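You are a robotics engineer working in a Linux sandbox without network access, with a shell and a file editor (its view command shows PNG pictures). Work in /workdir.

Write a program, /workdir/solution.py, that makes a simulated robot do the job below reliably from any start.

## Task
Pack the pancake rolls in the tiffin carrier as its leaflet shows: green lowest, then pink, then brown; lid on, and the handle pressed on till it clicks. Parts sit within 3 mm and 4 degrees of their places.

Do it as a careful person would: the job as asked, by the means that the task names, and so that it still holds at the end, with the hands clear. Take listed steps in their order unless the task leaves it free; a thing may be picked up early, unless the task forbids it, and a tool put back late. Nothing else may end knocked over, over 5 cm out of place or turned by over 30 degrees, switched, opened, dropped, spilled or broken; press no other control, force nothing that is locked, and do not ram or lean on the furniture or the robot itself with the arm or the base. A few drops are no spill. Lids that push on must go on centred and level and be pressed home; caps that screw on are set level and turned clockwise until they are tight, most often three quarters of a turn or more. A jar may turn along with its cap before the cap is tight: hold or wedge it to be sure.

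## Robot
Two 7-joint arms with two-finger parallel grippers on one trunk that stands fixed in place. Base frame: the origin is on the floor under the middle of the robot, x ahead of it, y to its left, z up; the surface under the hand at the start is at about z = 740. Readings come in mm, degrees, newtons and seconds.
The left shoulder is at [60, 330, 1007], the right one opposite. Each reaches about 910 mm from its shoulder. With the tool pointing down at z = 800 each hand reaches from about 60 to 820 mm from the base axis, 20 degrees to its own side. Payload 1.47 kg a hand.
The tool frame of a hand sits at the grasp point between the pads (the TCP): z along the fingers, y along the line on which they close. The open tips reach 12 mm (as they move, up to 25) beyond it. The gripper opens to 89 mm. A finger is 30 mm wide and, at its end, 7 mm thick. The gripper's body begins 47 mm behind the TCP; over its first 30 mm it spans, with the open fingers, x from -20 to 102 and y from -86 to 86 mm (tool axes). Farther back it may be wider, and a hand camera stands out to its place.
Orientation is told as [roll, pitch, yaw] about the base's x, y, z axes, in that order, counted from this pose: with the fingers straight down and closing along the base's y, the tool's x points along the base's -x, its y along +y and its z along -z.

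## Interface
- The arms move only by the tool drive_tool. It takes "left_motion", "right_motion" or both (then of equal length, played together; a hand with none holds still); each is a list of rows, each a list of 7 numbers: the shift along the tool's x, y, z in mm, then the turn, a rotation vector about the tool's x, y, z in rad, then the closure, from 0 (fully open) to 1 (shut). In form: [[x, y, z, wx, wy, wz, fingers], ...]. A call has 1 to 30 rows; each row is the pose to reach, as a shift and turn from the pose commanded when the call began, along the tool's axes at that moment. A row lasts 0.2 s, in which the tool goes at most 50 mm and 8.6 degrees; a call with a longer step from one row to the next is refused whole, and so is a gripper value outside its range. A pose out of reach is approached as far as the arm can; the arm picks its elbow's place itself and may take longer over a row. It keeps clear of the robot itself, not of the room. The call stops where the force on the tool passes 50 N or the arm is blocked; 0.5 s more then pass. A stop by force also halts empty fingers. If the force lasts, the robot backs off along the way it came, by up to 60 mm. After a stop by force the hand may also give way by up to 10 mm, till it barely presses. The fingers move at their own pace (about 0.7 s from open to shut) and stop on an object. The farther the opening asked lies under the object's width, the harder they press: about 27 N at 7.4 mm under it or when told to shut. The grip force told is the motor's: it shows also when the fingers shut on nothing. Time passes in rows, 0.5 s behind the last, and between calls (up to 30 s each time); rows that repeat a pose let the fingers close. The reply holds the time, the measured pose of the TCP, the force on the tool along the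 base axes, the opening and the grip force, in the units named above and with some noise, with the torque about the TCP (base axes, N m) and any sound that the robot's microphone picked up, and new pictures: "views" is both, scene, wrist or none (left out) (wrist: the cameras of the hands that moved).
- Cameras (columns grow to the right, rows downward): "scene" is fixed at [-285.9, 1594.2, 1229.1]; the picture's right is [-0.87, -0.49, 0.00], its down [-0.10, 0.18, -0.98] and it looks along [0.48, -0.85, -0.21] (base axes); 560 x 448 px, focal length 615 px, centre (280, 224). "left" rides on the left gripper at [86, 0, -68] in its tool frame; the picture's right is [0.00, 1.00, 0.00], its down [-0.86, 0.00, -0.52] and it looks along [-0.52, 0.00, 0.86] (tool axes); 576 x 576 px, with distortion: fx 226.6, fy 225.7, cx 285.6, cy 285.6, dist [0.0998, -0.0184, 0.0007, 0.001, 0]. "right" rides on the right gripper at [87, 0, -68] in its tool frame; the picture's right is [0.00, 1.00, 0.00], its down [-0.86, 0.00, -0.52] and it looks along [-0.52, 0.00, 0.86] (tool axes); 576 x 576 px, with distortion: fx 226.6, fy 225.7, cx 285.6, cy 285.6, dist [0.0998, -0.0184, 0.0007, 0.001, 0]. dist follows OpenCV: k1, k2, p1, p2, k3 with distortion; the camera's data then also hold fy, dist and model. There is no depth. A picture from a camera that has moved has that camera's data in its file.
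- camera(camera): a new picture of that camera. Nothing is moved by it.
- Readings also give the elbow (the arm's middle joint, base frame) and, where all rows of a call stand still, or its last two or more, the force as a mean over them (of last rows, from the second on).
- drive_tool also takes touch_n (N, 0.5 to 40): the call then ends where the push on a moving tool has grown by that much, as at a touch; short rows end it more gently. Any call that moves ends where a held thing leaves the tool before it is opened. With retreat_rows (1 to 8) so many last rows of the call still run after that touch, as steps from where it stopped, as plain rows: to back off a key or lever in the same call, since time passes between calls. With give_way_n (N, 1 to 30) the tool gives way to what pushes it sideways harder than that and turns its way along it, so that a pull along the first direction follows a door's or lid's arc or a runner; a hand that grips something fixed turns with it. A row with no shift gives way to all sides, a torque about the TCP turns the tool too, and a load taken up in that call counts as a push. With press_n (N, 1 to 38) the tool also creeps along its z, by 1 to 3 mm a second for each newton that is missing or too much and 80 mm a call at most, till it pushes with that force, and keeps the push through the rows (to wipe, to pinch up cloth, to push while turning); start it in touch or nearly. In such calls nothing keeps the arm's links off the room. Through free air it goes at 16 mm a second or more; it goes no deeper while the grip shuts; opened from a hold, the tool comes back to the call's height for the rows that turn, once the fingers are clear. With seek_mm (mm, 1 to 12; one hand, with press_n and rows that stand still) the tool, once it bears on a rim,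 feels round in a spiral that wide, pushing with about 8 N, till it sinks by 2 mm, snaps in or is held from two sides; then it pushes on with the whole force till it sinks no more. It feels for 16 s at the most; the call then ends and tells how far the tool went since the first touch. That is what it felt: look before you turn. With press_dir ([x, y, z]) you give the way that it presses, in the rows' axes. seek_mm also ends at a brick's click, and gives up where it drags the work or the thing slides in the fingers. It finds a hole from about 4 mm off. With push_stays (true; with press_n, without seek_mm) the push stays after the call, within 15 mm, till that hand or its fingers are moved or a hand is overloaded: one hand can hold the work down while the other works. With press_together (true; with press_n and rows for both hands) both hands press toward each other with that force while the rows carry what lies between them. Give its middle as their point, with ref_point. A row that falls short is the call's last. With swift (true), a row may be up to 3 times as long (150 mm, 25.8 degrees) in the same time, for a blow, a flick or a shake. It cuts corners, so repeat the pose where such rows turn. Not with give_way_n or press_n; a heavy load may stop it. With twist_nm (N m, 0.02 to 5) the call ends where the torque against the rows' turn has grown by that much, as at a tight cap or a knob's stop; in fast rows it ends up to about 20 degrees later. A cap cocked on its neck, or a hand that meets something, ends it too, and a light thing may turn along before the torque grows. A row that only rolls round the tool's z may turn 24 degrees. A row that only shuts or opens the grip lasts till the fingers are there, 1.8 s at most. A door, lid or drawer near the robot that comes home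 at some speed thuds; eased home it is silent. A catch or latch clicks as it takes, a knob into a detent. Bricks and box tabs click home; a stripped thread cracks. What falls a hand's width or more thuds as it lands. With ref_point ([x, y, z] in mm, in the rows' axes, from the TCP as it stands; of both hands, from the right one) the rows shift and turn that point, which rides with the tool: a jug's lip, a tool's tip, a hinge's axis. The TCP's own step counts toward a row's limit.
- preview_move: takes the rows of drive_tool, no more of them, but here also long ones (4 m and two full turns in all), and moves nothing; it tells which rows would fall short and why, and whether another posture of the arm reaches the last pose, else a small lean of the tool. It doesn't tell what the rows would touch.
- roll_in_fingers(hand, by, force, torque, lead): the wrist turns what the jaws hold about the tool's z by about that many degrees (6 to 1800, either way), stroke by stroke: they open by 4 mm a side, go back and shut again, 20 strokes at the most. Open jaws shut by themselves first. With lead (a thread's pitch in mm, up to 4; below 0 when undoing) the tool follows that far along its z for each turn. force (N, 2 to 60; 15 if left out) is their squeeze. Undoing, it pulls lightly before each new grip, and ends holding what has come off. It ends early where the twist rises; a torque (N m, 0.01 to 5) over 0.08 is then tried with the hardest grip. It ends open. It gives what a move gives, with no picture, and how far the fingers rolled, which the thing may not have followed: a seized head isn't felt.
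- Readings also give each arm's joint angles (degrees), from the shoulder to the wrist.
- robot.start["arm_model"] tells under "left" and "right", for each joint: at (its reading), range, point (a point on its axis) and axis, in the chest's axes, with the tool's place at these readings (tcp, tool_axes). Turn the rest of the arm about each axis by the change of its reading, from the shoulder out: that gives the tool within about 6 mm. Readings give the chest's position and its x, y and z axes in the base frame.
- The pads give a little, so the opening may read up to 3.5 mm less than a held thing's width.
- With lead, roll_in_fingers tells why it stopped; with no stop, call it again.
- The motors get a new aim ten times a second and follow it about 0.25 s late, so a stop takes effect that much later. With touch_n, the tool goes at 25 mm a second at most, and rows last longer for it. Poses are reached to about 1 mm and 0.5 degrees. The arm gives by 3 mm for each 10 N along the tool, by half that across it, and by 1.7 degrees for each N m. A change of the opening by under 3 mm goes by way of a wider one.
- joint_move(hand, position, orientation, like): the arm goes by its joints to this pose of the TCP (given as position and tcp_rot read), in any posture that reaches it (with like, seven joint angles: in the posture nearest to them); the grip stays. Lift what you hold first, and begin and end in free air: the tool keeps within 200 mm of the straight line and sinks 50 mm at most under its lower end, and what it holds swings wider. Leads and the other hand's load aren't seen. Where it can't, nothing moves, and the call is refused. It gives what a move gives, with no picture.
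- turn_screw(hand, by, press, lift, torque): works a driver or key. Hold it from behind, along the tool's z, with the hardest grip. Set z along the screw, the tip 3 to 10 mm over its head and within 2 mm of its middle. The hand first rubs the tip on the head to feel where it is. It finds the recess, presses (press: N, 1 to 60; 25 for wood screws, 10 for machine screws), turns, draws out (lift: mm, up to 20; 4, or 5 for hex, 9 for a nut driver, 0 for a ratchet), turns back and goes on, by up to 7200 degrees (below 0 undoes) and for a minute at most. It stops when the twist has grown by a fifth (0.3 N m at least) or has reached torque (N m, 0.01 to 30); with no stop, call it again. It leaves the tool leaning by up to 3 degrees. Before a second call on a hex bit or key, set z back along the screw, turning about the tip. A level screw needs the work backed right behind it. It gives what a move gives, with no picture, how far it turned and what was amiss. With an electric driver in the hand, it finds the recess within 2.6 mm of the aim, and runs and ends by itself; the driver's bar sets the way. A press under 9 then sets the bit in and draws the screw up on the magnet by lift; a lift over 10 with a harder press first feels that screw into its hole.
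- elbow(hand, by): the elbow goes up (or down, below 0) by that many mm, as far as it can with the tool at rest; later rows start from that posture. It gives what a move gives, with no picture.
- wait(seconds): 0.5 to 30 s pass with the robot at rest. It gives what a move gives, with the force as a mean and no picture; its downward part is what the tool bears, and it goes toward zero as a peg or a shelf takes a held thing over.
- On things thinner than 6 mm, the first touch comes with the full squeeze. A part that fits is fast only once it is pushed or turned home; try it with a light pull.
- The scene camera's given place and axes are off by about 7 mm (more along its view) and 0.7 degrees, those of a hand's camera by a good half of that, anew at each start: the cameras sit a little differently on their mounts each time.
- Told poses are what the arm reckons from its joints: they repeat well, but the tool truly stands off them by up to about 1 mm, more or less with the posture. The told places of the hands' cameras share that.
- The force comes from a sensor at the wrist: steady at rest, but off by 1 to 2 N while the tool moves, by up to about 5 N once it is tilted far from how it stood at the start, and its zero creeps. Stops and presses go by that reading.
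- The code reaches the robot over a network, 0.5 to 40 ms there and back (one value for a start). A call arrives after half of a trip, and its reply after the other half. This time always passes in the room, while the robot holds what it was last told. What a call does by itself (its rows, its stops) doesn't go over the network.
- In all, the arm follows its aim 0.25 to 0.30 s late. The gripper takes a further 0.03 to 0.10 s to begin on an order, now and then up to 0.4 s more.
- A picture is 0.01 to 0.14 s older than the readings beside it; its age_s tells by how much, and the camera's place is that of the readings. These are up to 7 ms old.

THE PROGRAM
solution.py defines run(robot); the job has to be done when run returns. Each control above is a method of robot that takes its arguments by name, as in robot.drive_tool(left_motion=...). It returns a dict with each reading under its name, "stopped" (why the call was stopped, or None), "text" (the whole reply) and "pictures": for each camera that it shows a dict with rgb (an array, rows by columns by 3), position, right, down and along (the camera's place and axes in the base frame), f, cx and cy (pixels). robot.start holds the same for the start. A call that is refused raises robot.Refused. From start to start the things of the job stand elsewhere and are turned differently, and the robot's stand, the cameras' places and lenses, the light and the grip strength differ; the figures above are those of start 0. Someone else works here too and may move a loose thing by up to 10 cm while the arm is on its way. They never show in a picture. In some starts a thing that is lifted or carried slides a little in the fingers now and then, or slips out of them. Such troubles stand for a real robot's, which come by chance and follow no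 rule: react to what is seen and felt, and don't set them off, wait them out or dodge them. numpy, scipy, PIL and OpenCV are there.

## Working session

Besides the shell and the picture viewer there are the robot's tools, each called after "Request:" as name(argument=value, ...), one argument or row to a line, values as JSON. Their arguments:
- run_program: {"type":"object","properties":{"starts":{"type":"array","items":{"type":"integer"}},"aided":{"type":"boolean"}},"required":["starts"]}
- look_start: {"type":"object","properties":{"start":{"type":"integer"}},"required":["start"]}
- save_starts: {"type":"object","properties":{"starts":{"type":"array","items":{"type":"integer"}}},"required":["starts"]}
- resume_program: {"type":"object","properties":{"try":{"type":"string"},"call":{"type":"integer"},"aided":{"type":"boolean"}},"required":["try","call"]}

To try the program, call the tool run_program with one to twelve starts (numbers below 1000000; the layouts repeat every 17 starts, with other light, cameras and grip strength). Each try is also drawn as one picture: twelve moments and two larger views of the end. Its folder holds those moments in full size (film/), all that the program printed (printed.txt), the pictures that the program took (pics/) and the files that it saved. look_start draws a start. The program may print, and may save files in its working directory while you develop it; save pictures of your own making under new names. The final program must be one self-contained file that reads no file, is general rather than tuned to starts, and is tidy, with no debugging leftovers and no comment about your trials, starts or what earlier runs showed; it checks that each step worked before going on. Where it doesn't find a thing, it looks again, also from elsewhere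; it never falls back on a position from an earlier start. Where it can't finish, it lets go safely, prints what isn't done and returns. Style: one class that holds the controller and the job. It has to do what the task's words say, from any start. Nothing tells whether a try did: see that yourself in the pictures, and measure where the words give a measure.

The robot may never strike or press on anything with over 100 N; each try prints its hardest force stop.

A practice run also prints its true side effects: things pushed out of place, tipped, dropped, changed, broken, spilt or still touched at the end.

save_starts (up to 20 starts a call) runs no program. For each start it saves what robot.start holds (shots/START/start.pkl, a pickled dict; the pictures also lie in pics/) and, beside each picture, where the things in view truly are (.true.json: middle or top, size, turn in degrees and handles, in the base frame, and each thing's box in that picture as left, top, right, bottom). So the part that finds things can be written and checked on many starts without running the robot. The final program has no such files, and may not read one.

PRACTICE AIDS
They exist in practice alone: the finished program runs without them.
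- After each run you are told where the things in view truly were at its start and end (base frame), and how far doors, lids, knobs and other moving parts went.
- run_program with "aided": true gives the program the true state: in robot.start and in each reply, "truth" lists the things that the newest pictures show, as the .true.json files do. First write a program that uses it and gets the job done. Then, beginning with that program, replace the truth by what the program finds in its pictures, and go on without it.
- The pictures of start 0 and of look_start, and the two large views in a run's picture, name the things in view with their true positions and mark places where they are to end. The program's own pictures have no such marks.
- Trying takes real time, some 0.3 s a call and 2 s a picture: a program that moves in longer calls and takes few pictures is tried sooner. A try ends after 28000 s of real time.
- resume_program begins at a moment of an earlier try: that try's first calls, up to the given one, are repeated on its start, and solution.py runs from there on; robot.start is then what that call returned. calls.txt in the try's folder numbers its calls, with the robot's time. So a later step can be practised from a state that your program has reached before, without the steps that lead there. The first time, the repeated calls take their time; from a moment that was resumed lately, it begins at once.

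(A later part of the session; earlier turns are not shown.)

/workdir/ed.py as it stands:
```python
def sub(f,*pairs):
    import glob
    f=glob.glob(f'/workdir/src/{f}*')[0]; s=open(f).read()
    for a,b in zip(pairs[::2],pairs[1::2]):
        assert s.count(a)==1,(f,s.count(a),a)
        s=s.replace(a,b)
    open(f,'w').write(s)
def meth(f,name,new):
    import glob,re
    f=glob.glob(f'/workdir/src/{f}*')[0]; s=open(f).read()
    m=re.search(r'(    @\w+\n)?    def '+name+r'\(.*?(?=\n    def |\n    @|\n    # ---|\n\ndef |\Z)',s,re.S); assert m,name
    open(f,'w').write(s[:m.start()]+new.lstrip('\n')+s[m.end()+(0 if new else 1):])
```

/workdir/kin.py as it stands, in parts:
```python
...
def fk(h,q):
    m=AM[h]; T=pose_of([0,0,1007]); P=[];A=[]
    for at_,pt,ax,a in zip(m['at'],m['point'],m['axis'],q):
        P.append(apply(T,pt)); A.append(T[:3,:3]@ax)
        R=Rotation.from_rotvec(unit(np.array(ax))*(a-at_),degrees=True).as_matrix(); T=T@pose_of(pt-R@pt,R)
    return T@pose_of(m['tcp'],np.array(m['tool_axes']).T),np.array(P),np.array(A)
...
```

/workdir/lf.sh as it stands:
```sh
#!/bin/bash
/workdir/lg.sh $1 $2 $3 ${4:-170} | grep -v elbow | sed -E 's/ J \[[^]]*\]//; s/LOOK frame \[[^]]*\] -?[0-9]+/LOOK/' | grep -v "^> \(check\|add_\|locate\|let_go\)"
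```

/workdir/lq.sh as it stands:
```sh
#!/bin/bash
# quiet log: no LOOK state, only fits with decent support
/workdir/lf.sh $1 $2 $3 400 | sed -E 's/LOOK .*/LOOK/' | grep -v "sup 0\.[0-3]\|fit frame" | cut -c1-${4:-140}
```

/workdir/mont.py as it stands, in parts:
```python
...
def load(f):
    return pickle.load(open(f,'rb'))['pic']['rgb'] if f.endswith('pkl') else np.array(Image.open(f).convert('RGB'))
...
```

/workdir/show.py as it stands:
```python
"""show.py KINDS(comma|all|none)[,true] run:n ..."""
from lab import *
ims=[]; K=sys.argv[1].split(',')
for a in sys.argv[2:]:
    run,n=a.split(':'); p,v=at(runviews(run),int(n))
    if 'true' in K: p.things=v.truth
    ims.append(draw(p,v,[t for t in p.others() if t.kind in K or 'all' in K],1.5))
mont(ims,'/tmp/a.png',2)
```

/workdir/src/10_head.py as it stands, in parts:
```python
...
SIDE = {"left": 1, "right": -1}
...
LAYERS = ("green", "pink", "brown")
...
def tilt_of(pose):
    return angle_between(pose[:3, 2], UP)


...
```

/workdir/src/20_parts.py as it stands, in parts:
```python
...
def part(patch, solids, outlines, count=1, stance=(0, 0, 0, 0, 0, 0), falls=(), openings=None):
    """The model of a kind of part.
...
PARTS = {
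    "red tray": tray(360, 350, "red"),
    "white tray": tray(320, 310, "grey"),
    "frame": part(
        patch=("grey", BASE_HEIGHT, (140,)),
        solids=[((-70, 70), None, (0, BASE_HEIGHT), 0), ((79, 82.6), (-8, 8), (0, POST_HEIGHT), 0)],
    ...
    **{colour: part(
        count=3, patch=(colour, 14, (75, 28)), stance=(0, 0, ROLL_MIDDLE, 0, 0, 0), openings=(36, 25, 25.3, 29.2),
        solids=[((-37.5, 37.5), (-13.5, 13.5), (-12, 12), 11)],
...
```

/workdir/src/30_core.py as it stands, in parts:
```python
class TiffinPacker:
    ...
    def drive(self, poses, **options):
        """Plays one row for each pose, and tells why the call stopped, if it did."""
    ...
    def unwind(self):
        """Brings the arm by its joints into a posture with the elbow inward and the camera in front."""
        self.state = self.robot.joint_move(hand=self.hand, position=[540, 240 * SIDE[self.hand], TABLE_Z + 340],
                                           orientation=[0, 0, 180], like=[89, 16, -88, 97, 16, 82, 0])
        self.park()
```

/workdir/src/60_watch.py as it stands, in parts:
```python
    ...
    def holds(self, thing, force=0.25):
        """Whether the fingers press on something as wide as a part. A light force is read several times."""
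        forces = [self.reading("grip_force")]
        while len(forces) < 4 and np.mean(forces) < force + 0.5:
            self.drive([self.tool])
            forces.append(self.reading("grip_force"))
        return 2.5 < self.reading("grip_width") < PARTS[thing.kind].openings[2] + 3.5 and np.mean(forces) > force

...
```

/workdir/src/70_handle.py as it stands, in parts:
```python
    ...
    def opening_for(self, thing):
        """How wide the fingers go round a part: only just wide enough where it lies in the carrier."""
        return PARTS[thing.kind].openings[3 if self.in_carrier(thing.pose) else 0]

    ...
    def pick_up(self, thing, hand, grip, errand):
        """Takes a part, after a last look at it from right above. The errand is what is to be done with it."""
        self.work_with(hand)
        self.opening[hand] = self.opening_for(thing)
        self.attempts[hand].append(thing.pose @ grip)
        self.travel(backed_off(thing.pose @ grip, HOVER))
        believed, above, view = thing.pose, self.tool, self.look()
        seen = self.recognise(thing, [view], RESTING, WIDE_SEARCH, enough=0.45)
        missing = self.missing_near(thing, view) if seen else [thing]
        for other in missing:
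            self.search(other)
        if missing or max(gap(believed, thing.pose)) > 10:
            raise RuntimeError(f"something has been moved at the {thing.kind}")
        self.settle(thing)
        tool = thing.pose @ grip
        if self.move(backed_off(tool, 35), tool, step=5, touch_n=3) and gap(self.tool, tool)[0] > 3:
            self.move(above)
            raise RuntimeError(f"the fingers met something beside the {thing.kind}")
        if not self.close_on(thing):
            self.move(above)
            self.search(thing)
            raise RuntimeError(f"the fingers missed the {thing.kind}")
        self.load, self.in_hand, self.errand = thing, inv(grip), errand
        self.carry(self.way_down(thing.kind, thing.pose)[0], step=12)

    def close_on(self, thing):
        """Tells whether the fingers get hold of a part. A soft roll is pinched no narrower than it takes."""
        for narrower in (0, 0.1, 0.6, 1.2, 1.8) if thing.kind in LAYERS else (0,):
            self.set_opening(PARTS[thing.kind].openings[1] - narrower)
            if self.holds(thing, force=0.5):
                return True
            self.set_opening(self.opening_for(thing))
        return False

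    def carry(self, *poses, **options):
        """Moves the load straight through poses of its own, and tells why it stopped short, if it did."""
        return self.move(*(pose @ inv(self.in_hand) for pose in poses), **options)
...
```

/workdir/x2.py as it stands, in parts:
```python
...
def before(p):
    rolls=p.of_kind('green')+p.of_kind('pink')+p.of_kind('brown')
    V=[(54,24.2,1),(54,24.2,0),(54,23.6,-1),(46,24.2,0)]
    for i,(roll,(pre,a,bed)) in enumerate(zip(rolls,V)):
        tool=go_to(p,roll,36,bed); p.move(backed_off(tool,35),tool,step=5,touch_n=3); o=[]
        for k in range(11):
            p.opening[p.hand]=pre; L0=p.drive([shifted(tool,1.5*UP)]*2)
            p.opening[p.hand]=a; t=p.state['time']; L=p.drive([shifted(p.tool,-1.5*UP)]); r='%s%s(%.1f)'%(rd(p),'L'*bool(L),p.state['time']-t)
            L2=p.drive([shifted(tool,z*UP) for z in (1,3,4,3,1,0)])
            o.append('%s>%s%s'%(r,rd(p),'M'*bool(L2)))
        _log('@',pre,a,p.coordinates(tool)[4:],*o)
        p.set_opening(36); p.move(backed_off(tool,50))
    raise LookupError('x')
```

```bash
cd /workdir && export OMP_NUM_THREADS=1 OPENBLAS_NUM_THREADS=1; python - <<EOF
from kin2 import *
import os
A=np.array([87.5,13,-85.5,95,13,83,0]); B=A*[1,-1,1,1,1,1,1]+[-180,0,180,0,0,0,0]
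def dev(h,q,g):
    P=np.array([fk(h,x)[0][:3,3] for x in np.linspace(q,g,20)]); L=np.linspace(P[0],P[-1],20)
    return '%.0f sink %.0f y %.0f..%.0f tilt %.0f'%(norm(P-L,axis=1).max(),min(P[0,2],P[-1,2])-P[:,2].min(),P[:,1].min(),P[:,1].max(),max(180-tilt_of(fk(h,x)[0]) for x in np.linspace(q,g,20)))
for s in sorted(int(x) for x in os.listdir('shots')):
    d=pickle.load(open(f'shots/{s}/start.pkl','rb'))
    print(s,*[h[0]+n+' '+dev(h,np.array(d[h+'_joint angles']),g)+' |' for h in SIDE for n,g in (('A',A),('B',B))])
print(dev('right',B,A),min(map(house,np.linspace(B,A,30))))
EOF
```

```text
0 lA 42 sink 18 y 170..239 tilt 8 | lB 36 sink 0 y 170..239 tilt 6 | rA 39 sink 32 y -239..-182 tilt 7 | rB 56 sink 0 y -239..-182 tilt 9 |
1 lA 36 sink 10 y 168..239 tilt 6 | lB 60 sink 0 y 168..239 tilt 9 | rA 42 sink 30 y -239..-178 tilt 8 | rB 38 sink 0 y -239..-178 tilt 7 |
2 lA 39 sink 0 y 94..239 tilt 5 | lB 39 sink 0 y 94..239 tilt 5 | rA 39 sink 11 y -240..-195 tilt 8 | rB 67 sink 0 y -239..-195 tilt 12 |
3 lA 42 sink 23 y 175..239 tilt 8 | lB 37 sink 0 y 175..239 tilt 7 | rA 25 sink 15 y -239..-151 tilt 5 | rB 93 sink 0 y -239..-151 tilt 13 |
4 lA 29 sink 20 y 180..239 tilt 5 | lB 65 sink 0 y 180..239 tilt 9 | rA 45 sink 2 y -266..-239 tilt 9 | rB 31 sink 0 y -268..-239 tilt 7 |
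5 lA 42 sink 6 y 189..240 tilt 8 | lB 44 sink 0 y 189..239 tilt 8 | rA 47 sink 42 y -239..-127 tilt 11 | rB 27 sink 0 y -239..-127 tilt 7 |
6 lA 40 sink 1 y 150..239 tilt 7 | lB 38 sink 0 y 150..239 tilt 6 | rA 46 sink 21 y -246..-234 tilt 10 | rB 48 sink 0 y -242..-233 tilt 11 |
7 lA 33 sink 16 y 129..239 tilt 5 | lB 51 sink 0 y 129..239 tilt 7 | rA 46 sink 34 y -242..-222 tilt 11 | rB 22 sink 0 y -239..-222 tilt 7 |
8 lA 47 sink 44 y 146..239 tilt 10 | lB 54 sink 0 y 146..239 tilt 11 | rA 45 sink 20 y -244..-228 tilt 10 | rB 53 sink 0 y -239..-229 tilt 11 |
9 lA 42 sink 6 y 171..239 tilt 8 | lB 36 sink 0 y 171..239 tilt 6 | rA 37 sink 7 y -239..-179 tilt 7 | rB 62 sink 0 y -239..-179 tilt 10 |
10 lA 40 sink 22 y 151..239 tilt 7 | lB 37 sink 0 y 151..239 tilt 6 | rA 45 sink 28 y -243..-229 tilt 10 | rB 53 sink 0 y -239..-227 tilt 12 |
11 lA 46 sink 21 y 224..243 tilt 10 | lB 39 sink 0 y 225..239 tilt 9 | rA 33 sink 14 y -239..-197 tilt 6 | rB 70 sink 0 y -239..-197 tilt 10 |
12 lA 40 sink 26 y 153..239 tilt 7 | lB 37 sink 0 y 153..239 tilt 6 | rA 39 sink 36 y -239..-199 tilt 8 | rB 65 sink 0 y -239..-199 tilt 11 |
13 lA 45 sink 34 y 84..239 tilt 9 | lB 29 sink 0 y 84..239 tilt 5 | rA 41 sink 33 y -256..-235 tilt 11 | rB 123 sink 0 y -265..-212 tilt 20 |
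14 lA 39 sink 6 y 103..239 tilt 6 | lB 36 sink 0 y 103..239 tilt 5 | rA 47 sink 46 y -262..-239 tilt 12 | rB 50 sink 1 y -262..-232 tilt 12 |
15 lA 39 sink 16 y 94..239 tilt 6 | lB 37 sink 0 y 94..239 tilt 5 | rA 45 sink 39 y -268..-239 tilt 12 | rB 85 sink 0 y -270..-225 tilt 17 |
16 lA 45 sink 43 y 122..239 tilt 9 | lB 48 sink 0 y 122..239 tilt 9 | rA 42 sink 37 y -239..-212 tilt 9 | rB 61 sink 0 y -239..-212 tilt 11 |
21 lA 42 sink 1 y 170..239 tilt 7 | lB 37 sink 0 y 170..239 tilt 6 | rA 104 sink 5 y -275..-239 tilt 29 | rB 38 sink 26 y -259..-239 tilt 8 |
24 lA 35 sink 0 y 193..239 tilt 5 | lB 43 sink 0 y 193..239 tilt 6 | rA 47 sink 25 y -243..-225 tilt 12 | rB 22 sink 0 y -239..-226 tilt 7 |
30 lA 44 sink 34 y 36..239 tilt 7 | lB 34 sink 0 y 36..239 tilt 4 | rA 44 sink 37 y -283..-239 tilt 13 | rB 133 sink 0 y -293..-218 tilt 23 |
1000 lA 39 sink 28 y 148..239 tilt 7 | lB 39 sink 0 y 148..239 tilt 6 | rA 34 sink 2 y -262..-239 tilt 5 | rB 76 sink 0 y -266..-239 tilt 11 |
1001 lA 38 sink 3 y 126..239 tilt 6 | lB 39 sink 0 y 126..239 tilt 5 | rA 33 sink 0 y -289..-239 tilt 6 | rB 125 sink 0 y -307..-239 tilt 18 |
1004 lA 31 sink 4 y 151..239 tilt 5 | lB 68 sink 0 y 151..239 tilt 10 | rA 45 sink 36 y -240..-206 tilt 10 | rB 28 sink 0 y -239..-206 tilt 7 |
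1005 lA 39 sink 0 y 97..239 tilt 5 | lB 38 sink 0 y 97..239 tilt 5 | rA 47 sink 29 y -252..-239 tilt 12 | rB 49 sink 0 y -256..-235 tilt 12 |
1007 lA 39 sink 13 y 105..239 tilt 6 | lB 35 sink 0 y 105..239 tilt 4 | rA 36 sink 1 y -243..-221 tilt 4 | rB 45 sink 0 y -239..-221 tilt 6 |
1008 lA 31 sink 3 y 148..239 tilt 5 | lB 67 sink 0 y 148..239 tilt 9 | rA 46 sink 35 y -239..-110 tilt 9 | rB 35 sink 0 y -239..-110 tilt 7 |
1009 lA 41 sink 18 y 165..239 tilt 8 | lB 36 sink 0 y 165..239 tilt 6 | rA 36 sink 7 y -270..-239 tilt 6 | rB 78 sink 0 y -278..-239 tilt 12 |
1010 lA 45 sink 35 y 87..239 tilt 9 | lB 29 sink 0 y 87..239 tilt 5 | rA 47 sink 43 y -246..-239 tilt 12 | rB 22 sink 1 y -242..-229 tilt 8 |
1011 lA 44 sink 17 y 199..240 tilt 9 | lB 37 sink 0 y 199..239 tilt 8 | rA 39 sink 36 y -239..-191 tilt 8 | rB 61 sink 0 y -239..-191 tilt 10 |
1013 lA 45 sink 30 y 100..239 tilt 9 | lB 36 sink 0 y 100..239 tilt 7 | rA 46 sink 38 y -244..-235 tilt 11 | rB 50 sink 0 y -241..-227 tilt 11 |
1016 lA 40 sink 20 y 117..239 tilt 7 | lB 32 sink 0 y 117..239 tilt 4 | rA 42 sink 33 y -263..-237 tilt 12 | rB 126 sink 0 y -273..-213 tilt 21 |
1018 lA 39 sink 0 y 105..239 tilt 6 | lB 36 sink 0 y 105..239 tilt 5 | rA 27 sink 0 y -258..-239 tilt 4 | rB 95 sink 0 y -261..-239 tilt 12 |
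1021 lA 32 sink 24 y 184..239 tilt 7 | lB 97 sink 0 y 184..239 tilt 14 | rA 37 sink 5 y -265..-239 tilt 6 | rB 47 sink 0 y -266..-239 tilt 7 |
1024 lA 42 sink 4 y 172..239 tilt 8 | lB 36 sink 0 y 172..239 tilt 6 | rA 47 sink 43 y -243..-228 tilt 12 | rB 23 sink 0 y -239..-224 tilt 7 |
1025 lA 34 sink 32 y 185..239 tilt 7 | lB 85 sink 0 y 185..239 tilt 13 | rA 39 sink 18 y -239..-196 tilt 7 | rB 42 sink 0 y -239..-196 tilt 6 |
1027 lA 46 sink 41 y 142..239 tilt 10 | lB 51 sink 0 y 142..239 tilt 11 | rA 43 sink 35 y -239..-183 tilt 9 | rB 34 sink 0 y -239..-183 tilt 6 |
1033 lA 45 sink 40 y 70..239 tilt 8 | lB 28 sink 0 y 70..239 tilt 4 | rA 42 sink 33 y -263..-237 tilt 12 | rB 125 sink 0 y -272..-213 tilt 21 |
1041 lA 40 sink 0 y 107..239 tilt 6 | lB 36 sink 0 y 107..239 tilt 5 | rA 44 sink 43 y -239..-192 tilt 9 | rB 34 sink 0 y -239..-192 tilt 7 |
1044 lA 41 sink 4 y 158..239 tilt 7 | lB 37 sink 0 y 158..239 tilt 6 | rA 107 sink 0 y -271..-238 tilt 29 | rB 39 sink 20 y -259..-239 tilt 8 |
1058 lA 40 sink 10 y 153..239 tilt 7 | lB 37 sink 0 y 153..239 tilt 6 | rA 47 sink 0 y -239..-177 tilt 15 | rB 13 sink 0 y -239..-182 tilt 9 |
56 sink 26 y -260..-239 tilt 13 -475.03701780382045
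```

```bash
cd /workdir && python - <<'EOF'
from ed import *
sub('30','like=[89, 16, -88, 97, 16, 82, 0]','like=[-91, -16, 92, 97, 16, 82, 0]')
meth('30','set_opening','''
    def set_opening(self, opening, rest=1):
        """Moves the fingers alone, and lets them come to rest for so many seconds."""
        self.opening[self.hand] = opening
        for _ in range(3):
            if not self.drive([self.tool] * 5 * rest):
                return
''')
sub('20','openings=(36, 25, 25.3, 29.2)','openings=(36, 24.4, 24.8, 29.2)')
meth('70','close_on','''
    def close_on(self, thing):
        """Tells whether the fingers get hold of a part. A soft roll is pinched no narrower than it takes."""
        soft = thing.kind in LAYERS
        for narrower in (0, 0.7, 1.4) if soft else (0,):
            self.set_opening(PARTS[thing.kind].openings[1] - narrower, rest=2 if soft else 1)
            if self.holds(thing, force=0.5):
                return True
            self.set_opening(self.opening_for(thing))
        return False
''')
EOF
./lq.sh 031_start28 55 330 150 | head -230
```

```text
 #55 t70 l 3 [516.2 199.1 984.2] [-0.2 28 179.7] F [-0.3 0.6 0.2] w 88.8 0.1 
 #56 LOOK
 #57 t71 l 5 [531.1 143.8 997.5] [23.7 20.4 -171.3] F [0.1 0.4 0.3] w 88.8 0.1 
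 #58 LOOK
 #59 t73 l 6 [528.7 139 991.9] [13.9 22.7 -140] F [-0.1 0.4 0.4] w 88.8 0.1 
 #61 t76 l 6 [527.2 132.7 988.4] [3.3 24.9 -110.1] F [-0.5 0.1 -0.2] w 88.8 0.1 
 #63 t78 l 3 [526.6 131.1 986.4] [-0.2 24.6 -100] F [-0.7 0.2 0] w 88.8 0.1 
 #64 LOOK
 #65 t82 l 14 [468.2 236.7 998.2] [-21.4 19.1 -177.3] F [-0.5 0.4 0.2] w 88.8 0.1 
 #66 LOOK
 fit red tray [56, 48, 66] sup 0.74 [631.4 370.4 738.6] -90.0 moved 2.0 0.0 
 fit white tray [32, 23, 15] sup 0.87 [617 -218.8 740.9] -90.0 moved 1.6 0.1 
 fit leaflet [25, 58, 32] sup 0.73 [807.6 -68 738.8] -89.0 moved 5.6 1.2 
 fit tin [56, 64, 48] sup 0.65 [717 279.5 744.9] -0.4 moved 3.2 0.5 
 fit tin [56, 64, 48] sup 0.65 [717 279.5 744.9] -0.4 moved 3.2 0.5 
 fit tin [56, 64, 48] sup 0.78 [716.9 279.4 745.1] 45.1 moved 0.2 0.5 
 fit tin [48, 52, 66] sup 0.57 [543.4 459.1 744.6] 1.5 moved 6.0 1.5 
 fit tin [48, 52, 66] sup 0.57 [543.4 459.1 744.6] -3.2 moved 6.0 3.2 
 fit tin [48, 52, 66] sup 0.71 [543.4 458.9 744.8] 44.9 moved 0.3 0.6 
 fit tin [48, 52, 66] sup 0.71 [543.4 458.9 744.8] 44.9 moved 0.3 0.6 
 fit tin [48, 52, 66] sup 0.62 [543.2 279.2 744.9] -1.5 moved 1.4 1.5 
 fit tin [48, 52, 66] sup 0.61 [543.2 279.2 744.9] -0.3 moved 1.4 0.3 
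 fit tin [48, 52, 66] sup 0.75 [543.1 279.1 745.2] 45.1 moved 0.3 0.5 
 fit lid [56, 66, 52] sup 0.61 [716.5 458.5 745] -1.5 moved 5.4 1.5 
 fit lid [56, 66, 52] sup 0.61 [716.5 458.5 745] -0.2 moved 5.4 0.4 
 fit handle [32, 23, 25] sup 0.67 [743 -62.1 743.6] -106.1 moved 3.0 3.9 
 fit handle [32, 23, 25] sup 0.68 [743.1 -61.6 743.6] -106.0 moved 2.5 4.0 
 fit green [19, 23, 37] sup 0.93 [709.9 -317.7 756] -74.4 moved 0.2 4.4 
 fit green [32, 37, 23] sup 0.84 [496.4 -136.7 756.1] -128.5 moved 1.6 1.5 
 fit green [19, 25, 23] sup 0.96 [640.3 -181 756.2] -33.4 moved 1.1 3.4 
 fit pink [19, 23, 25] sup 0.83 [624.6 -246.7 756.3] -177.9 moved 1.0 2.1 
 fit pink [66, 48, 58] sup 0.76 [400.6 24.7 752.3] -163.1 moved 0.7 3.1 err [-0.4 -1.3 0.3] yaw -0.1 tilt 0.0/0
 fit pink [19, 15, 37] sup 0.79 [553.6 -310.5 756.1] -145.4 moved 2.3 5.4 
 fit brown [64, 32, 25] sup 0.96 [583.4 -44.5 752.7] -179.6 moved 1.3 0.4 
 fit brown [37, 15, 32] sup 0.91 [383.8 -229.7 752] -63.9 moved 1.2 3.9 
 fit brown [58, 56, 48] sup 0.96 [739.9 118.2 752.1] -21.9 moved 2.5 1.9 
> complete tin 
 #67 t112 l 2 [499.4 178.9 987.5] [-21.5 19 -177.2] F [-0.2 0.2 0.2] w 88.8 0.1 
 #69 t115 l 4 [546.5 91.1 972.9] [-21.5 19.1 -177.3] F [-0.3 0 0.1] w 88.8 0.1 
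 #70 LOOK
> move_aside brown 
> pick_up brown left [582.4 -36.7 774.2 0.4 20 12]
 #71 t124 l 8 [569.8 -16.3 966.7] [20.7 11.1 -175.4] F [-0.1 0.2 0.1] w 35.5 0.1 
 #73 t131 l 7 {3} [569.3 -16.4 829.8] [20.7 11.1 -175.4] F [0.2 0.1 -0.1] w 35.5 0.1 
 #74 LOOK
 fit brown [74] sup 0.81 [583 -46 752.7] 179.2 moved 1.5 1.2 err [-1 -1 0.7] yaw -0.8 tilt 0.0/0
 #75 t135 l 14 {3} [582.3 -36.9 776.4] [20.1 11.5 -176.6] F [0.1 0.4 0.2] w 35.5 0.0 ['TOUCH14']
 #76 t136 l 3 [569.2 -16.4 829.9] [20.6 11.2 -175.2] F [0 0.5 0] w 35.5 0.1 
!! pick_up RuntimeError('the fingers met something beside the brown')
 #77 t138 l 7 [538.3 40.1 973.8] [20.6 11.2 -175.2] F [-0.1 0.4 0] w 35.5 0.1 
 #78 LOOK
> move_aside brown 
> pick_up brown right [582.2 -38.2 773.5 -0.8 20 12]
 #79 t147 l 12 [340.5 360.2 1046.5] [0 -0.1 179.8] F [0.1 0.3 0] w 35.5 0.0 
 #80 t151 r 13 [569.5 -18.3 964.5] [20.4 11.1 -176.6] F [-0.1 0.2 0] w 35.5 0.1 
 #82 t158 r 7 {3} [569.6 -18 828.7] [20.4 11.4 -176.7] F [0.1 0.2 0.4] w 35.5 0.0 
 #83 LOOK
 fit brown [83] sup 0.69 [583.7 -45.1 752] -179.5 moved 1.1 1.4 err [-0.3 -0.1 0] yaw 0.5 tilt 0.0/0
 fit brown [83] sup 0.69 [583.7 -45.1 752] -179.5 moved 1.1 1.4 err [-0.3 -0.1 0] yaw 0.5 tilt 0.0/0
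 #84 t161 r 13 {3} [583.3 -36.1 776.4] [20.5 11.4 -175.5] F [-0.3 0.4 0.1] w 35.5 0.1 ['TOUCH13']
 #85 t162 r 3 [569.1 -18 828.5] [20.3 11.4 -176.7] F [-0.3 0.4 0.3] w 35.5 0.0 
!! pick_up RuntimeError('the fingers met something beside the brown')
 #86 t164 r 7 [538.2 41.7 973.6] [20.3 11.4 -176.7] F [-0.1 0.3 0.2] w 35.5 0.0 
 #87 LOOK
> move_aside brown 
> pick_up brown left [582.6 -37.3 773.5 0.5 20 12]
 #88 t172 r 3 [492.1 -50.1 990.8] [15.7 8.9 -178.2] F [-0.1 0.1 0.1] w 35.5 0.0 
 #89 t173 r 1 [478 -82.9 995.9] [13.7 8.4 -178.6] F [0.1 -0.1 0.2] w 35.5 0.1 
 #91 t178 r 10 [339.4 -360.7 1046.6] [0 0 179.9] F [0.1 0 0.1] w 35.5 0.1 
 #92 t181 l 14 [569.4 -18.1 965.8] [20.4 11.2 -175.2] F [0.5 0.4 -0.4] w 35.5 0.1 
 #93 t187 l 7 {3} [570.1 -16.3 828.3] [20.4 11.2 -175.2] F [0.1 0 0.4] w 35.5 0.1 
 #94 LOOK
 fit brown [94] sup 0.87 [582.8 -46.6 752] -179.9 moved 1.8 0.4 err [-1.2 -1.6 -0] yaw 0.1 tilt 0.0/0
 #95 t191 l 14 {3} [581.9 -39.3 773.6] [20.4 11.2 -175.7] F [0 0.5 0.2] w 35.5 0.2 
 #96 t192 l 2 [581.8 -39.3 773.5] [20.4 11.2 -175.7] F [-0.1 0.3 0.3] w 25.2 1.1 
 #97 t194 l 6 [581.4 -38.8 823.8] [20.4 11.2 -175.7] F [-0.1 0.6 -0.5] w 25.2 1.4 
> put_aside 
 #98 LOOK
 fit brown [98] sup 0.57 [583.3 -46.6 802.6] -179.9 moved 0.9 2.2 err [-0.7 -0.6 0.6] yaw -0.9 tilt 2.3/3
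 fit brown [98] sup 0.57 [583.3 -46.6 802.6] -179.9 moved 0.9 2.2 err [-0.7 -0.6 0.6] yaw -0.9 tilt 2.3/3
 #99 t196 l 8 [495.7 19.4 965] [20.7 13.2 -175.7] F [0.1 0.2 -0.4] w 25.2 0.6 
 #101 t198 l 2 [467.1 37.7 965.9] [20.4 13.6 -175.3] F [0.4 0.1 -0.5] w 25.2 1.1 
 #102 t204 l 7 {3} [466.6 37.5 822.2] [20.4 13.5 -175.4] F [0.1 0.3 -0.4] w 25.2 1.8 
 #103 t207 l 10 {4} [468 37.2 781.8] [21.1 13.2 -175.2] F [-0.1 0.5 -0.3] w 24.8 1.1 ['stopped in row 10 (left hand): the held thing left the tool; th
 #104 t208 l 2 [468.1 37.2 781.8] [21.1 13.2 -175.2] F [0.1 0.6 0.2] w 28.9 0.2 
 #105 t210 l 5 [457.9 51 818.3] [21.1 13.1 -175.2] F [0.1 0.3 0.1] w 28.9 0.0 
 #106 t212 l 9 [541.1 40.5 973.4] [21 13.1 -175.2] F [0.3 0.1 -0.3] w 28.9 0.2 
 #107 LOOK
> pick_up tin left [490.3 324.5 790.5 45.1 -0 12]
 #108 t217 l 10 [480.6 315.6 958.8] [0.3 11.9 -134.8] F [-0.3 0.1 0.2] w 24.1 0.1 
 #110 t223 l 6 {3} [482.2 316.2 849.1] [-0.2 12.1 -134.9] F [0.1 0.2 -0.1] w 24.1 0.0 
 #111 LOOK
> search tin 
 #112 t226 l 8 [493 229.4 995.3] [-0.3 12.2 -135] F [0 0.2 0.1] w 24.1 0.0 
 #113 LOOK
 fit tin [113] sup 0.69 [556 306.5 744.7] 1.2 moved 2.0 1.2 err [0 -0.5 1.2] yaw -43.8 tilt 0.0/0
 fit tin [113] sup 0.69 [556 306.5 744.7] 1.1 moved 2.0 1.1 err [0 -0.5 1.2] yaw -43.9 tilt 0.0/0
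 fit tin [113] sup 0.78 [555.9 306.4 744.9] 45.1 moved 0.3 0.1 err [-0 -0.6 1.4] yaw 0.1 tilt 0.1/0
 #114 t229 l 4 [446.6 317 966.8] [-0.2 12.1 -134.9] F [0.1 0.1 -0.5] w 24.1 0.0 
 #115 LOOK
 fit tin [113, 115] sup 0.80 [556.1 306.4 744.9] 45.0 moved 0.1 0.1 
 fit tin [113, 115] sup 0.80 [556.1 306.4 744.9] 45.0 moved 0.0 0.0 
!! pick_up RuntimeError('something has been moved at the tin')
 #116 t234 l 11 [557.9 19.1 967.8] [-0.3 12.1 -135] F [-0.2 0.6 0.2] w 24.1 0.1 
 #117 LOOK
> pick_up tin left [601.5 253.6 789.3 45 0 12]
 #119 t239 l 8 [592.9 245.4 959.1] [0.2 11.8 -134.9] F [0.1 0.2 0.3] w 24.1 0.1 
 #120 t244 l 6 {3} [592.9 244.8 847.9] [-0.3 12.1 -135] F [-0.1 0.1 -0.2] w 24.1 0.0 
 #121 LOOK
 fit tin [121] sup 0.74 [556.2 306.3 744.8] 44.9 moved 0.8 0.1 err [0.2 -0.7 1.3] yaw -0.1 tilt 0.1/0
 fit tin [121] sup 0.74 [556.2 306.3 744.9] 44.9 moved 0.1 0.0 err [0.2 -0.8 1.4] yaw -0.1 tilt 0.1/0
 #122 t249 l 13 {3} [601.6 253.2 789.2] [0.1 11.8 -135.4] F [-0.1 0.6 0] w 24.1 0.1 
 #123 t250 l 2 [601.6 253.2 789.1] [0.3 11.8 -135.3] F [-0.1 0.6 0.4] w 5.5 27.1 
 #124 t252 l 6 [601.6 253.3 839.2] [-0.2 12.2 -135] F [0 0.6 -1.5] w 5.5 27.1 
> thread_tin 
 #125 LOOK
 fit tin [125] sup 0.62 [555.9 303.9 795.6] 47.2 moved 2.8 2.5 err [0.2 -1.6 0.1] yaw 0.2 tilt 1.4/1
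 #126 t256 l 12 [617.8 217 976.5] [0.5 12 167.6] F [-0.3 0.3 -1.3] w 5.5 27.0 
 #128 t260 l 12 [638.5 168.6 981.6] [1 11.8 88.5] F [0.5 0.1 -2] w 5.5 27.7 
 #129 LOOK
 #130 t262 l 5 [540.2 75.4 980.5] [1.2 11.9 88.2] F [0.4 0.1 -1.4] w 5.5 27.1 
 #131 LOOK
 fit tin [131] sup 0.64 [608.1 68.5 935.2] -90.2 moved 1.6 0.3 err [0.2 -0.5 0.7] yaw -0.2 tilt 0.2/1
 fit tin [131] sup 0.63 [608.1 68.5 935.2] -90.1 moved 1.6 0.3 err [0.2 -0.5 0.7] yaw -0.1 tilt 0.2/1
 #132 t264 l 2 [540 75.4 979.9] [0.9 11.7 88.7] F [0.4 0.1 -1.3] w 5.5 27.7 
 #133 t267 l 11 {4} [539.9 75.7 934] [0.9 11.7 88.7] F [0.5 0.2 -1.6] w 5.5 27.1 
 #134 t271 l 16 {3} [539.2 75.8 911.7] [1.2 12.1 88.8] F [0.4 0.5 -1.8] w 5.5 27.2 
 #135 t276 l 24 {4} [540.3 75.7 799.3] [1.2 12.1 88.8] F [0 0.4 -1.6] w 5.5 27.8 
 #136 t279 l 9 {3} [540.2 75.6 790.5] [0.7 11.8 88.6] F [0.7 -0.6 0.5] w 5.5 27.2 
 #137 t280 l 2 [540.1 75.4 789.1] [0.7 11.8 88.6] F [0.5 0 -0.3] w 15.9 0.1 
 #138 t281 l 5 [540.7 83.4 828.7] [0.7 11.8 88.6] F [0.1 -0.1 -0.3] w 15.9 0.1 
 #140 t284 l 8 [609 140.4 967.2] [0.9 11.8 89.1] F [0.1 0.4 -0.2] w 15.9 0.0 
 #141 LOOK
 fit tin [141] sup 0.80 [608.7 69.1 746.2] -89.9 moved 0.9 0.4 err [0.7 -0.9 1.7] yaw 0.1 tilt 0.1/0
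 misfit tin 0.22 [-0.3 -0.6 4.6]
> complete green 
 #142 t286 l 2 [609 139.5 967.2] [0.9 11.7 89.1] F [0.2 0 -0.1] w 15.9 0.0 
 #143 LOOK
 fit tin [143] sup 0.79 [608.7 68.9 746.1] -90.0 moved 0.2 0.1 err [0.7 -1.1 1.6] yaw 0.0 tilt 0.0/0
> pick_up green right [498.8 -142.8 777.5 51.5 -15 25]
 #144 t297 l 13 [359.1 344.4 1041.2] [0.2 1.1 173.3] F [0 -0.2 -0.1] w 15.9 0.1 
 #146 t299 l 2 [340 359.7 1046.8] [-0.3 -0.1 -179.7] F [0.1 0.4 0.1] w 15.9 0.0 
 #147 t301 r 7 [438.1 -240.2 994.3] [-9.9 15.6 -149.9] F [0.7 -0.5 0] w 35.5 0.0 
 #149 t303 r 3 [480.1 -188.6 972.7] [-15.1 22.2 -138.9] F [0.2 -0.7 0.1] w 35.5 0.2 
 #151 t305 r 2 [494.1 -171.5 965.1] [-16.1 23.7 -135.4] F [0.2 -0.5 0.3] w 35.5 0.0 
 #152 t312 r 7 {3} [494.2 -170.9 829] [-16.5 24.1 -135.2] F [0.4 -0.6 0.3] w 35.5 0.1 
 #153 LOOK
 fit green [153] sup 0.94 [496.7 -136.6 756.3] -128.4 moved 0.4 0.1 err [-0.3 1.4 0.3] yaw 0.6 tilt 0.0/0
 #154 t315 r 14 {3} [499.5 -142.4 777.7] [-16.5 24.1 -135.2] F [0.3 -0.7 0.5] w 35.5 0.0 
 #155 t316 r 2 [499.4 -142.5 777.7] [-16.5 24.1 -135.2] F [0.2 -0.9 0.5] w 25.2 1.2 
 #156 t317 r 6 [499.7 -141.7 787.8] [-16.5 24.2 -135.3] F [0.3 -0.4 0.4] w 25.2 0.8 ['stopped in row 3 (right hand): the held thing left the tool; the
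> lay_roll -1 
 #157 LOOK
 fit green [157] sup 0.60 [497 -135.7 766.4] -128.4 moved 0.3 0.3 err [1 0.3 2.4] yaw 0.6 tilt 0.4/4
 fit green [157] sup 0.63 [497 -135.8 766.4] -128.4 moved 0.3 0.3 err [1 0.2 2.4] yaw 0.6 tilt 0.4/4
 #158 t319 r 3 [499.4 -142.2 875.9] [-16.5 24.2 -135.3] F [0.2 -0.3 -0.1] w 25.2 1.7 
 #160 t322 r 7 [515.7 -10.5 969.5] [-16.5 24 -161.5] F [0.5 -0.5 0.2] w 25.2 0.7 
 #162 t324 r 3 [525.2 91.2 973] [-16.2 24 179.6] F [0.3 -0.2 -0.3] w 25.2 0.9 
 #164 t326 r 2 [528.9 125.2 974.1] [-16.6 23.9 173] F [0.2 -0.2 -0.2] w 25.2 1.0 
 #165 LOOK
 fit tin [165] sup 0.89 [607.8 70.4 745.8] -89.8 moved 1.8 0.2 err [-0.2 0.4 1.3] yaw 0.2 tilt 0.1/0
 #166 t328 r 4 [605.5 94.4 965.3] [-16.3 23.7 173.4] F [0.4 0.1 -0.5] w 25.2 0.3 
 #167 t334 r 7 {3} [603.7 94.9 833.7] [-16.2 23.7 173.4] F [0.5 0.3 -0.5] w 25.2 0.7 
 #168 LOOK
 #169 t335 r 1 [603.7 95.1 833.7] [-16.3 23.7 173.5] F [0.7 0.1 -0.4] w 25.2 0.8 
 fit green [168] sup 0.69 [606.4 100.8 812.2] -179.7 moved 0.1 0.9 err [0.4 -0.2 2.2] yaw 0.3 tilt 1.0/4
 fit green [168] sup 0.71 [606.4 100.8 812.2] -179.7 moved 0.1 0.9 err [0.4 -0.2 2.2] yaw 0.3 tilt 1.1/4
 fit tin [168, 165] sup 0.85 [607.8 70.4 745.8] -89.8 moved 0.0 0.1 err [-0.1 0.4 1.3] yaw 0.2 tilt 0.1/0
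 #170 t339 r 13 {2} [604.6 105.3 791.2] [-16.7 24.6 173.3] F [0.2 0.1 -0.3] w 25.2 1.1 
 #171 t340 r 2 [605.1 104.4 791.1] [-16.7 24.6 173.3] F [0.4 0.1 0.3] w 29.2 0.1 
 #172 t342 r 6 [587.3 95.2 826.1] [-16.7 24.6 173.3] F [0.3 0.1 0.1] w 29.2 0.1 
 #173 t344 r 6 [559.5 96.7 972.9] [-16.7 24.6 173.3] F [0 0.1 -0.4] w 29.2 0.1 
 #174 LOOK
 fit tin [174] sup 0.82 [607.4 70.3 745.8] -89.8 moved 0.4 0.1 err [-0.6 0.3 1.3] yaw 0.2 tilt 0.1/0
 fit green [174] sup 0.78 [606.6 112.5 761.8] 179.8 moved 1.0 0.4 err [-1.4 1.5 0.8] yaw -0.2 tilt 0.0/0
 misfit green 0.24 [-42.2 -0.7 16]
> pick_up green right [640.8 -174.5 777.7 -33.4 15 25]
 #175 t348 r 4 [588.9 -12.4 970] [-1.8 25.6 164.7] F [-0.1 0.9 0.3] w 35.9 0.0 
 #177 t351 r 6 [627.2 -149.5 964.9] [16.6 23.9 153.3] F [0.2 0.5 0.3] w 35.9 0.0 
 #179 t358 r 7 {3} [627 -148.3 829.8] [16.3 24.3 153.6] F [0.2 0.4 0.4] w 35.9 0.0 
 #180 LOOK
 fit green [180] sup 0.85 [640.6 -181.1 756.4] -34.1 moved 0.3 0.8 err [-0.4 0.9 0.4] yaw -1.1 tilt 0.0/0
 #181 t362 r 15 {3} [641.5 -174.5 777.5] [16.7 23.9 152.7] F [0.2 0.1 0.8] w 35.9 0.0 
 #182 t364 r 2 [641.3 -174.4 777.5] [16.7 23.9 152.7] F [-0.1 0.2 0.6] w 25.5 0.9 ['stopped in row 2 (right hand): the held thing left the tool; the c
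 #183 t365 r 2 [641.4 -174.3 777.5] [16.7 23.9 152.7] F [0 0.2 0.6] w 25.5 1.0 
 #184 t366 r 6 [640.7 -174 827.8] [16.7 23.9 152.7] F [0.2 0.3 -0.2] w 25.2 0.2 
> lay_roll 1 
 #185 LOOK
 #186 t367 r 1 [640.7 -174.1 827.5] [16.7 23.9 152.7] F [0 0.5 0.1] w 25.2 0.0 
 #187 t368 r 1 [640.7 -174.1 827.5] [16.7 23.9 152.7] F [0.3 0.5 0.1] w 25.2 0.0 
 #188 t369 r 1 [640.7 -174.1 827.5] [16.7 23.9 152.7] F [0.4 0.6 0.1] w 25.2 0.0 
> search green 
 #189 t371 r 8 [592.2 -149.2 986.3] [-0.3 20.1 145.7] F [0.4 0.7 0.3] w 25.2 0.0 
 #190 LOOK
 fit green [190] sup 0.40 [620.8 46.9 761.8] -86.8 moved 4.3 3.2 err [12.8 -64.1 0.8] yaw -86.8 tilt 0.0/0
 fit green [190] sup 0.92 [638.3 -182.3 755.9] -35.2 moved 0.8 4.8 err [-0.7 0.7 -0.1] yaw -0.2 tilt 0.0/0
 #192 t375 r 5 [500.9 -210.1 968.4] [-0.3 20.2 145.7] F [0.5 0.4 0.1] w 25.2 0.0 
 #193 LOOK
 fit green [190, 193] sup 0.93 [638.5 -182.2 754.8] -34.8 moved 1.1 0.4 
!! check_load RuntimeError('the green has left the hand')
 #194 t378 r 11 [559.4 103.6 967] [-0.2 20.1 145.8] F [0.1 0.4 0.2] w 25.2 0.1 
 #195 LOOK
 fit tin [195] sup 0.86 [607.6 70.3 745.5] -89.9 moved 0.3 0.1 err [-0.4 0.3 1] yaw 0.1 tilt 0.0/0
 fit green [195] sup 0.89 [606.5 111.8 761.9] 179.2 moved 0.8 0.6 err [-1.5 0.8 0.9] yaw -0.8 tilt 0.0/0
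 misfit green 0.38 [-41.4 -1 16.4]
> pick_up green left [639.1 -175.7 777.4 -34.8 15 25]
 #197 t383 r 4 [501 -20.6 987.9] [-0.2 14.6 155.2] F [0.1 -0.8 -0.4] w 25.2 0.0 
 #199 t387 r 12 [339 -359.5 1048.1] [-0.1 0 179.9] F [0.2 0 0.1] w 25.2 0.1 
 #200 t390 l 10 [509.1 59.9 999.3] [8.9 14.3 161.9] F [0.4 0.9 0.3] w 35.9 0.2 
 #202 t393 l 8 [625.8 -150.4 964.1] [16.5 24 151.9] F [0.7 -0.1 -0.1] w 35.9 0.3 
 #203 t399 l 7 {3} [626.5 -149.1 830.6] [16.5 24.1 151.9] F [0.6 0.1 0.4] w 35.9 0.0 
 #204 LOOK
 fit green [204] sup 0.90 [638.6 -183.4 756] -34.8 moved 1.2 0.0 err [-0.4 -0.4 -0] yaw 0.2 tilt 0.0/0
 #205 t403 l 14 {3} [639.2 -177.5 777.8] [16.5 24 152.4] F [0.6 0 0.2] w 35.9 0.1 
 #206 t404 l 2 [639.2 -177.4 777.7] [16.5 24 152.4] F [0.6 0 0.1] w 25.2 1.0 
 #207 t406 l 6 [638.8 -176.3 827] [16.5 24.1 152] F [0.6 0 0] w 25.2 1.2 
> lay_roll 1 
 #208 LOOK
 #209 t409 l 12 [526.7 14.9 974.3] [16.4 23.2 -173.2] F [0.3 0.1 0.5] w 24.8 0.0 
 #210 LOOK
 fit tin [210] sup 0.85 [608.4 68.7 745.8] -89.8 moved 1.9 0.1 err [0.4 -1.3 1.3] yaw 0.2 tilt 0.0/0
 #211 t411 l 4 [605.1 44 966.3] [16.2 23.3 -172.9] F [0.3 0.1 0.6] w 24.8 0.0 
 #212 t417 l 7 {3} [604.6 44.4 834.4] [16.2 23.3 -172.8] F [0.4 0 0] w 24.8 0.0 
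 #213 LOOK
 #214 t418 l 1 [604.6 44.4 834.6] [16.3 23.3 -172.8] F [0.6 -0.1 -0.1] w 24.8 0.0 
 #215 t418 l 1 [604.6 44.4 834.6] [16.3 23.3 -172.8] F [0.6 -0.1 -0.1] w 24.8 0.1 
 #216 t419 l 1 [604.6 44.3 834.6] [16.3 23.3 -172.8] F [0.6 -0.2 -0.2] w 24.8 0.0 
> search green 
 #217 t421 l 8 [551.3 38.9 987.4] [0.3 19.8 -179.3] F [0.8 -0.1 0.4] w 24.8 0.0 
 #218 LOOK
```

```bash
cd /workdir && export OMP_NUM_THREADS=1 OPENBLAS_NUM_THREADS=1; ./lq.sh 031_start28 217 330 150 | head -80; python show.py green,tin 031_start28:218 031_start28:210
```

```text
 #217 t421 l 8 [551.3 38.9 987.4] [0.3 19.8 -179.3] F [0.8 -0.1 0.4] w 24.8 0.0 
 #218 LOOK
 fit green [218] sup 0.71 [568.9 -6 752] -37.9 moved 2.1 2.1 err [0.9 -0 -0] yaw 0.1 tilt 0.0/180
 fit green [218] sup 0.71 [568.9 -6 752] -37.9 moved 2.1 2.1 err [0.9 -0 -0] yaw 0.1 tilt 0.0/180
 #220 t425 l 5 [481.1 -37.1 967.6] [0.3 19.8 -179.3] F [0.5 0.2 0.1] w 24.8 0.0 
 #221 LOOK
 fit green [218, 221] sup 0.80 [568.7 -6.3 751] -38.0 moved 1.0 0.4 
!! check_load RuntimeError('the green has left the hand')
 #222 t427 l 5 [551.2 68 969] [0.4 19.7 -179.3] F [0.1 0.1 0.3] w 24.8 0.0 
 #223 LOOK
 fit tin [223] sup 0.87 [608.6 68.9 745.8] -89.8 moved 0.3 0.1 err [0.6 -1.1 1.3] yaw 0.2 tilt 0.0/0
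 fit green [223] sup 0.85 [607.7 110.5 761.9] -179.8 moved 1.7 1.0 err [-0.3 -0.5 0.9] yaw 0.2 tilt 0.0/0
 misfit green 0.28 [-41.6 -0.7 16.1]
> move_aside green 
!! move_aside LookupError('no hand can take the green')
 #224 t439 l 12 [338.8 359.5 1047.4] [-0.2 0.4 179.8] F [0.2 -0.3 -0.1] w 24.8 0.1 
```

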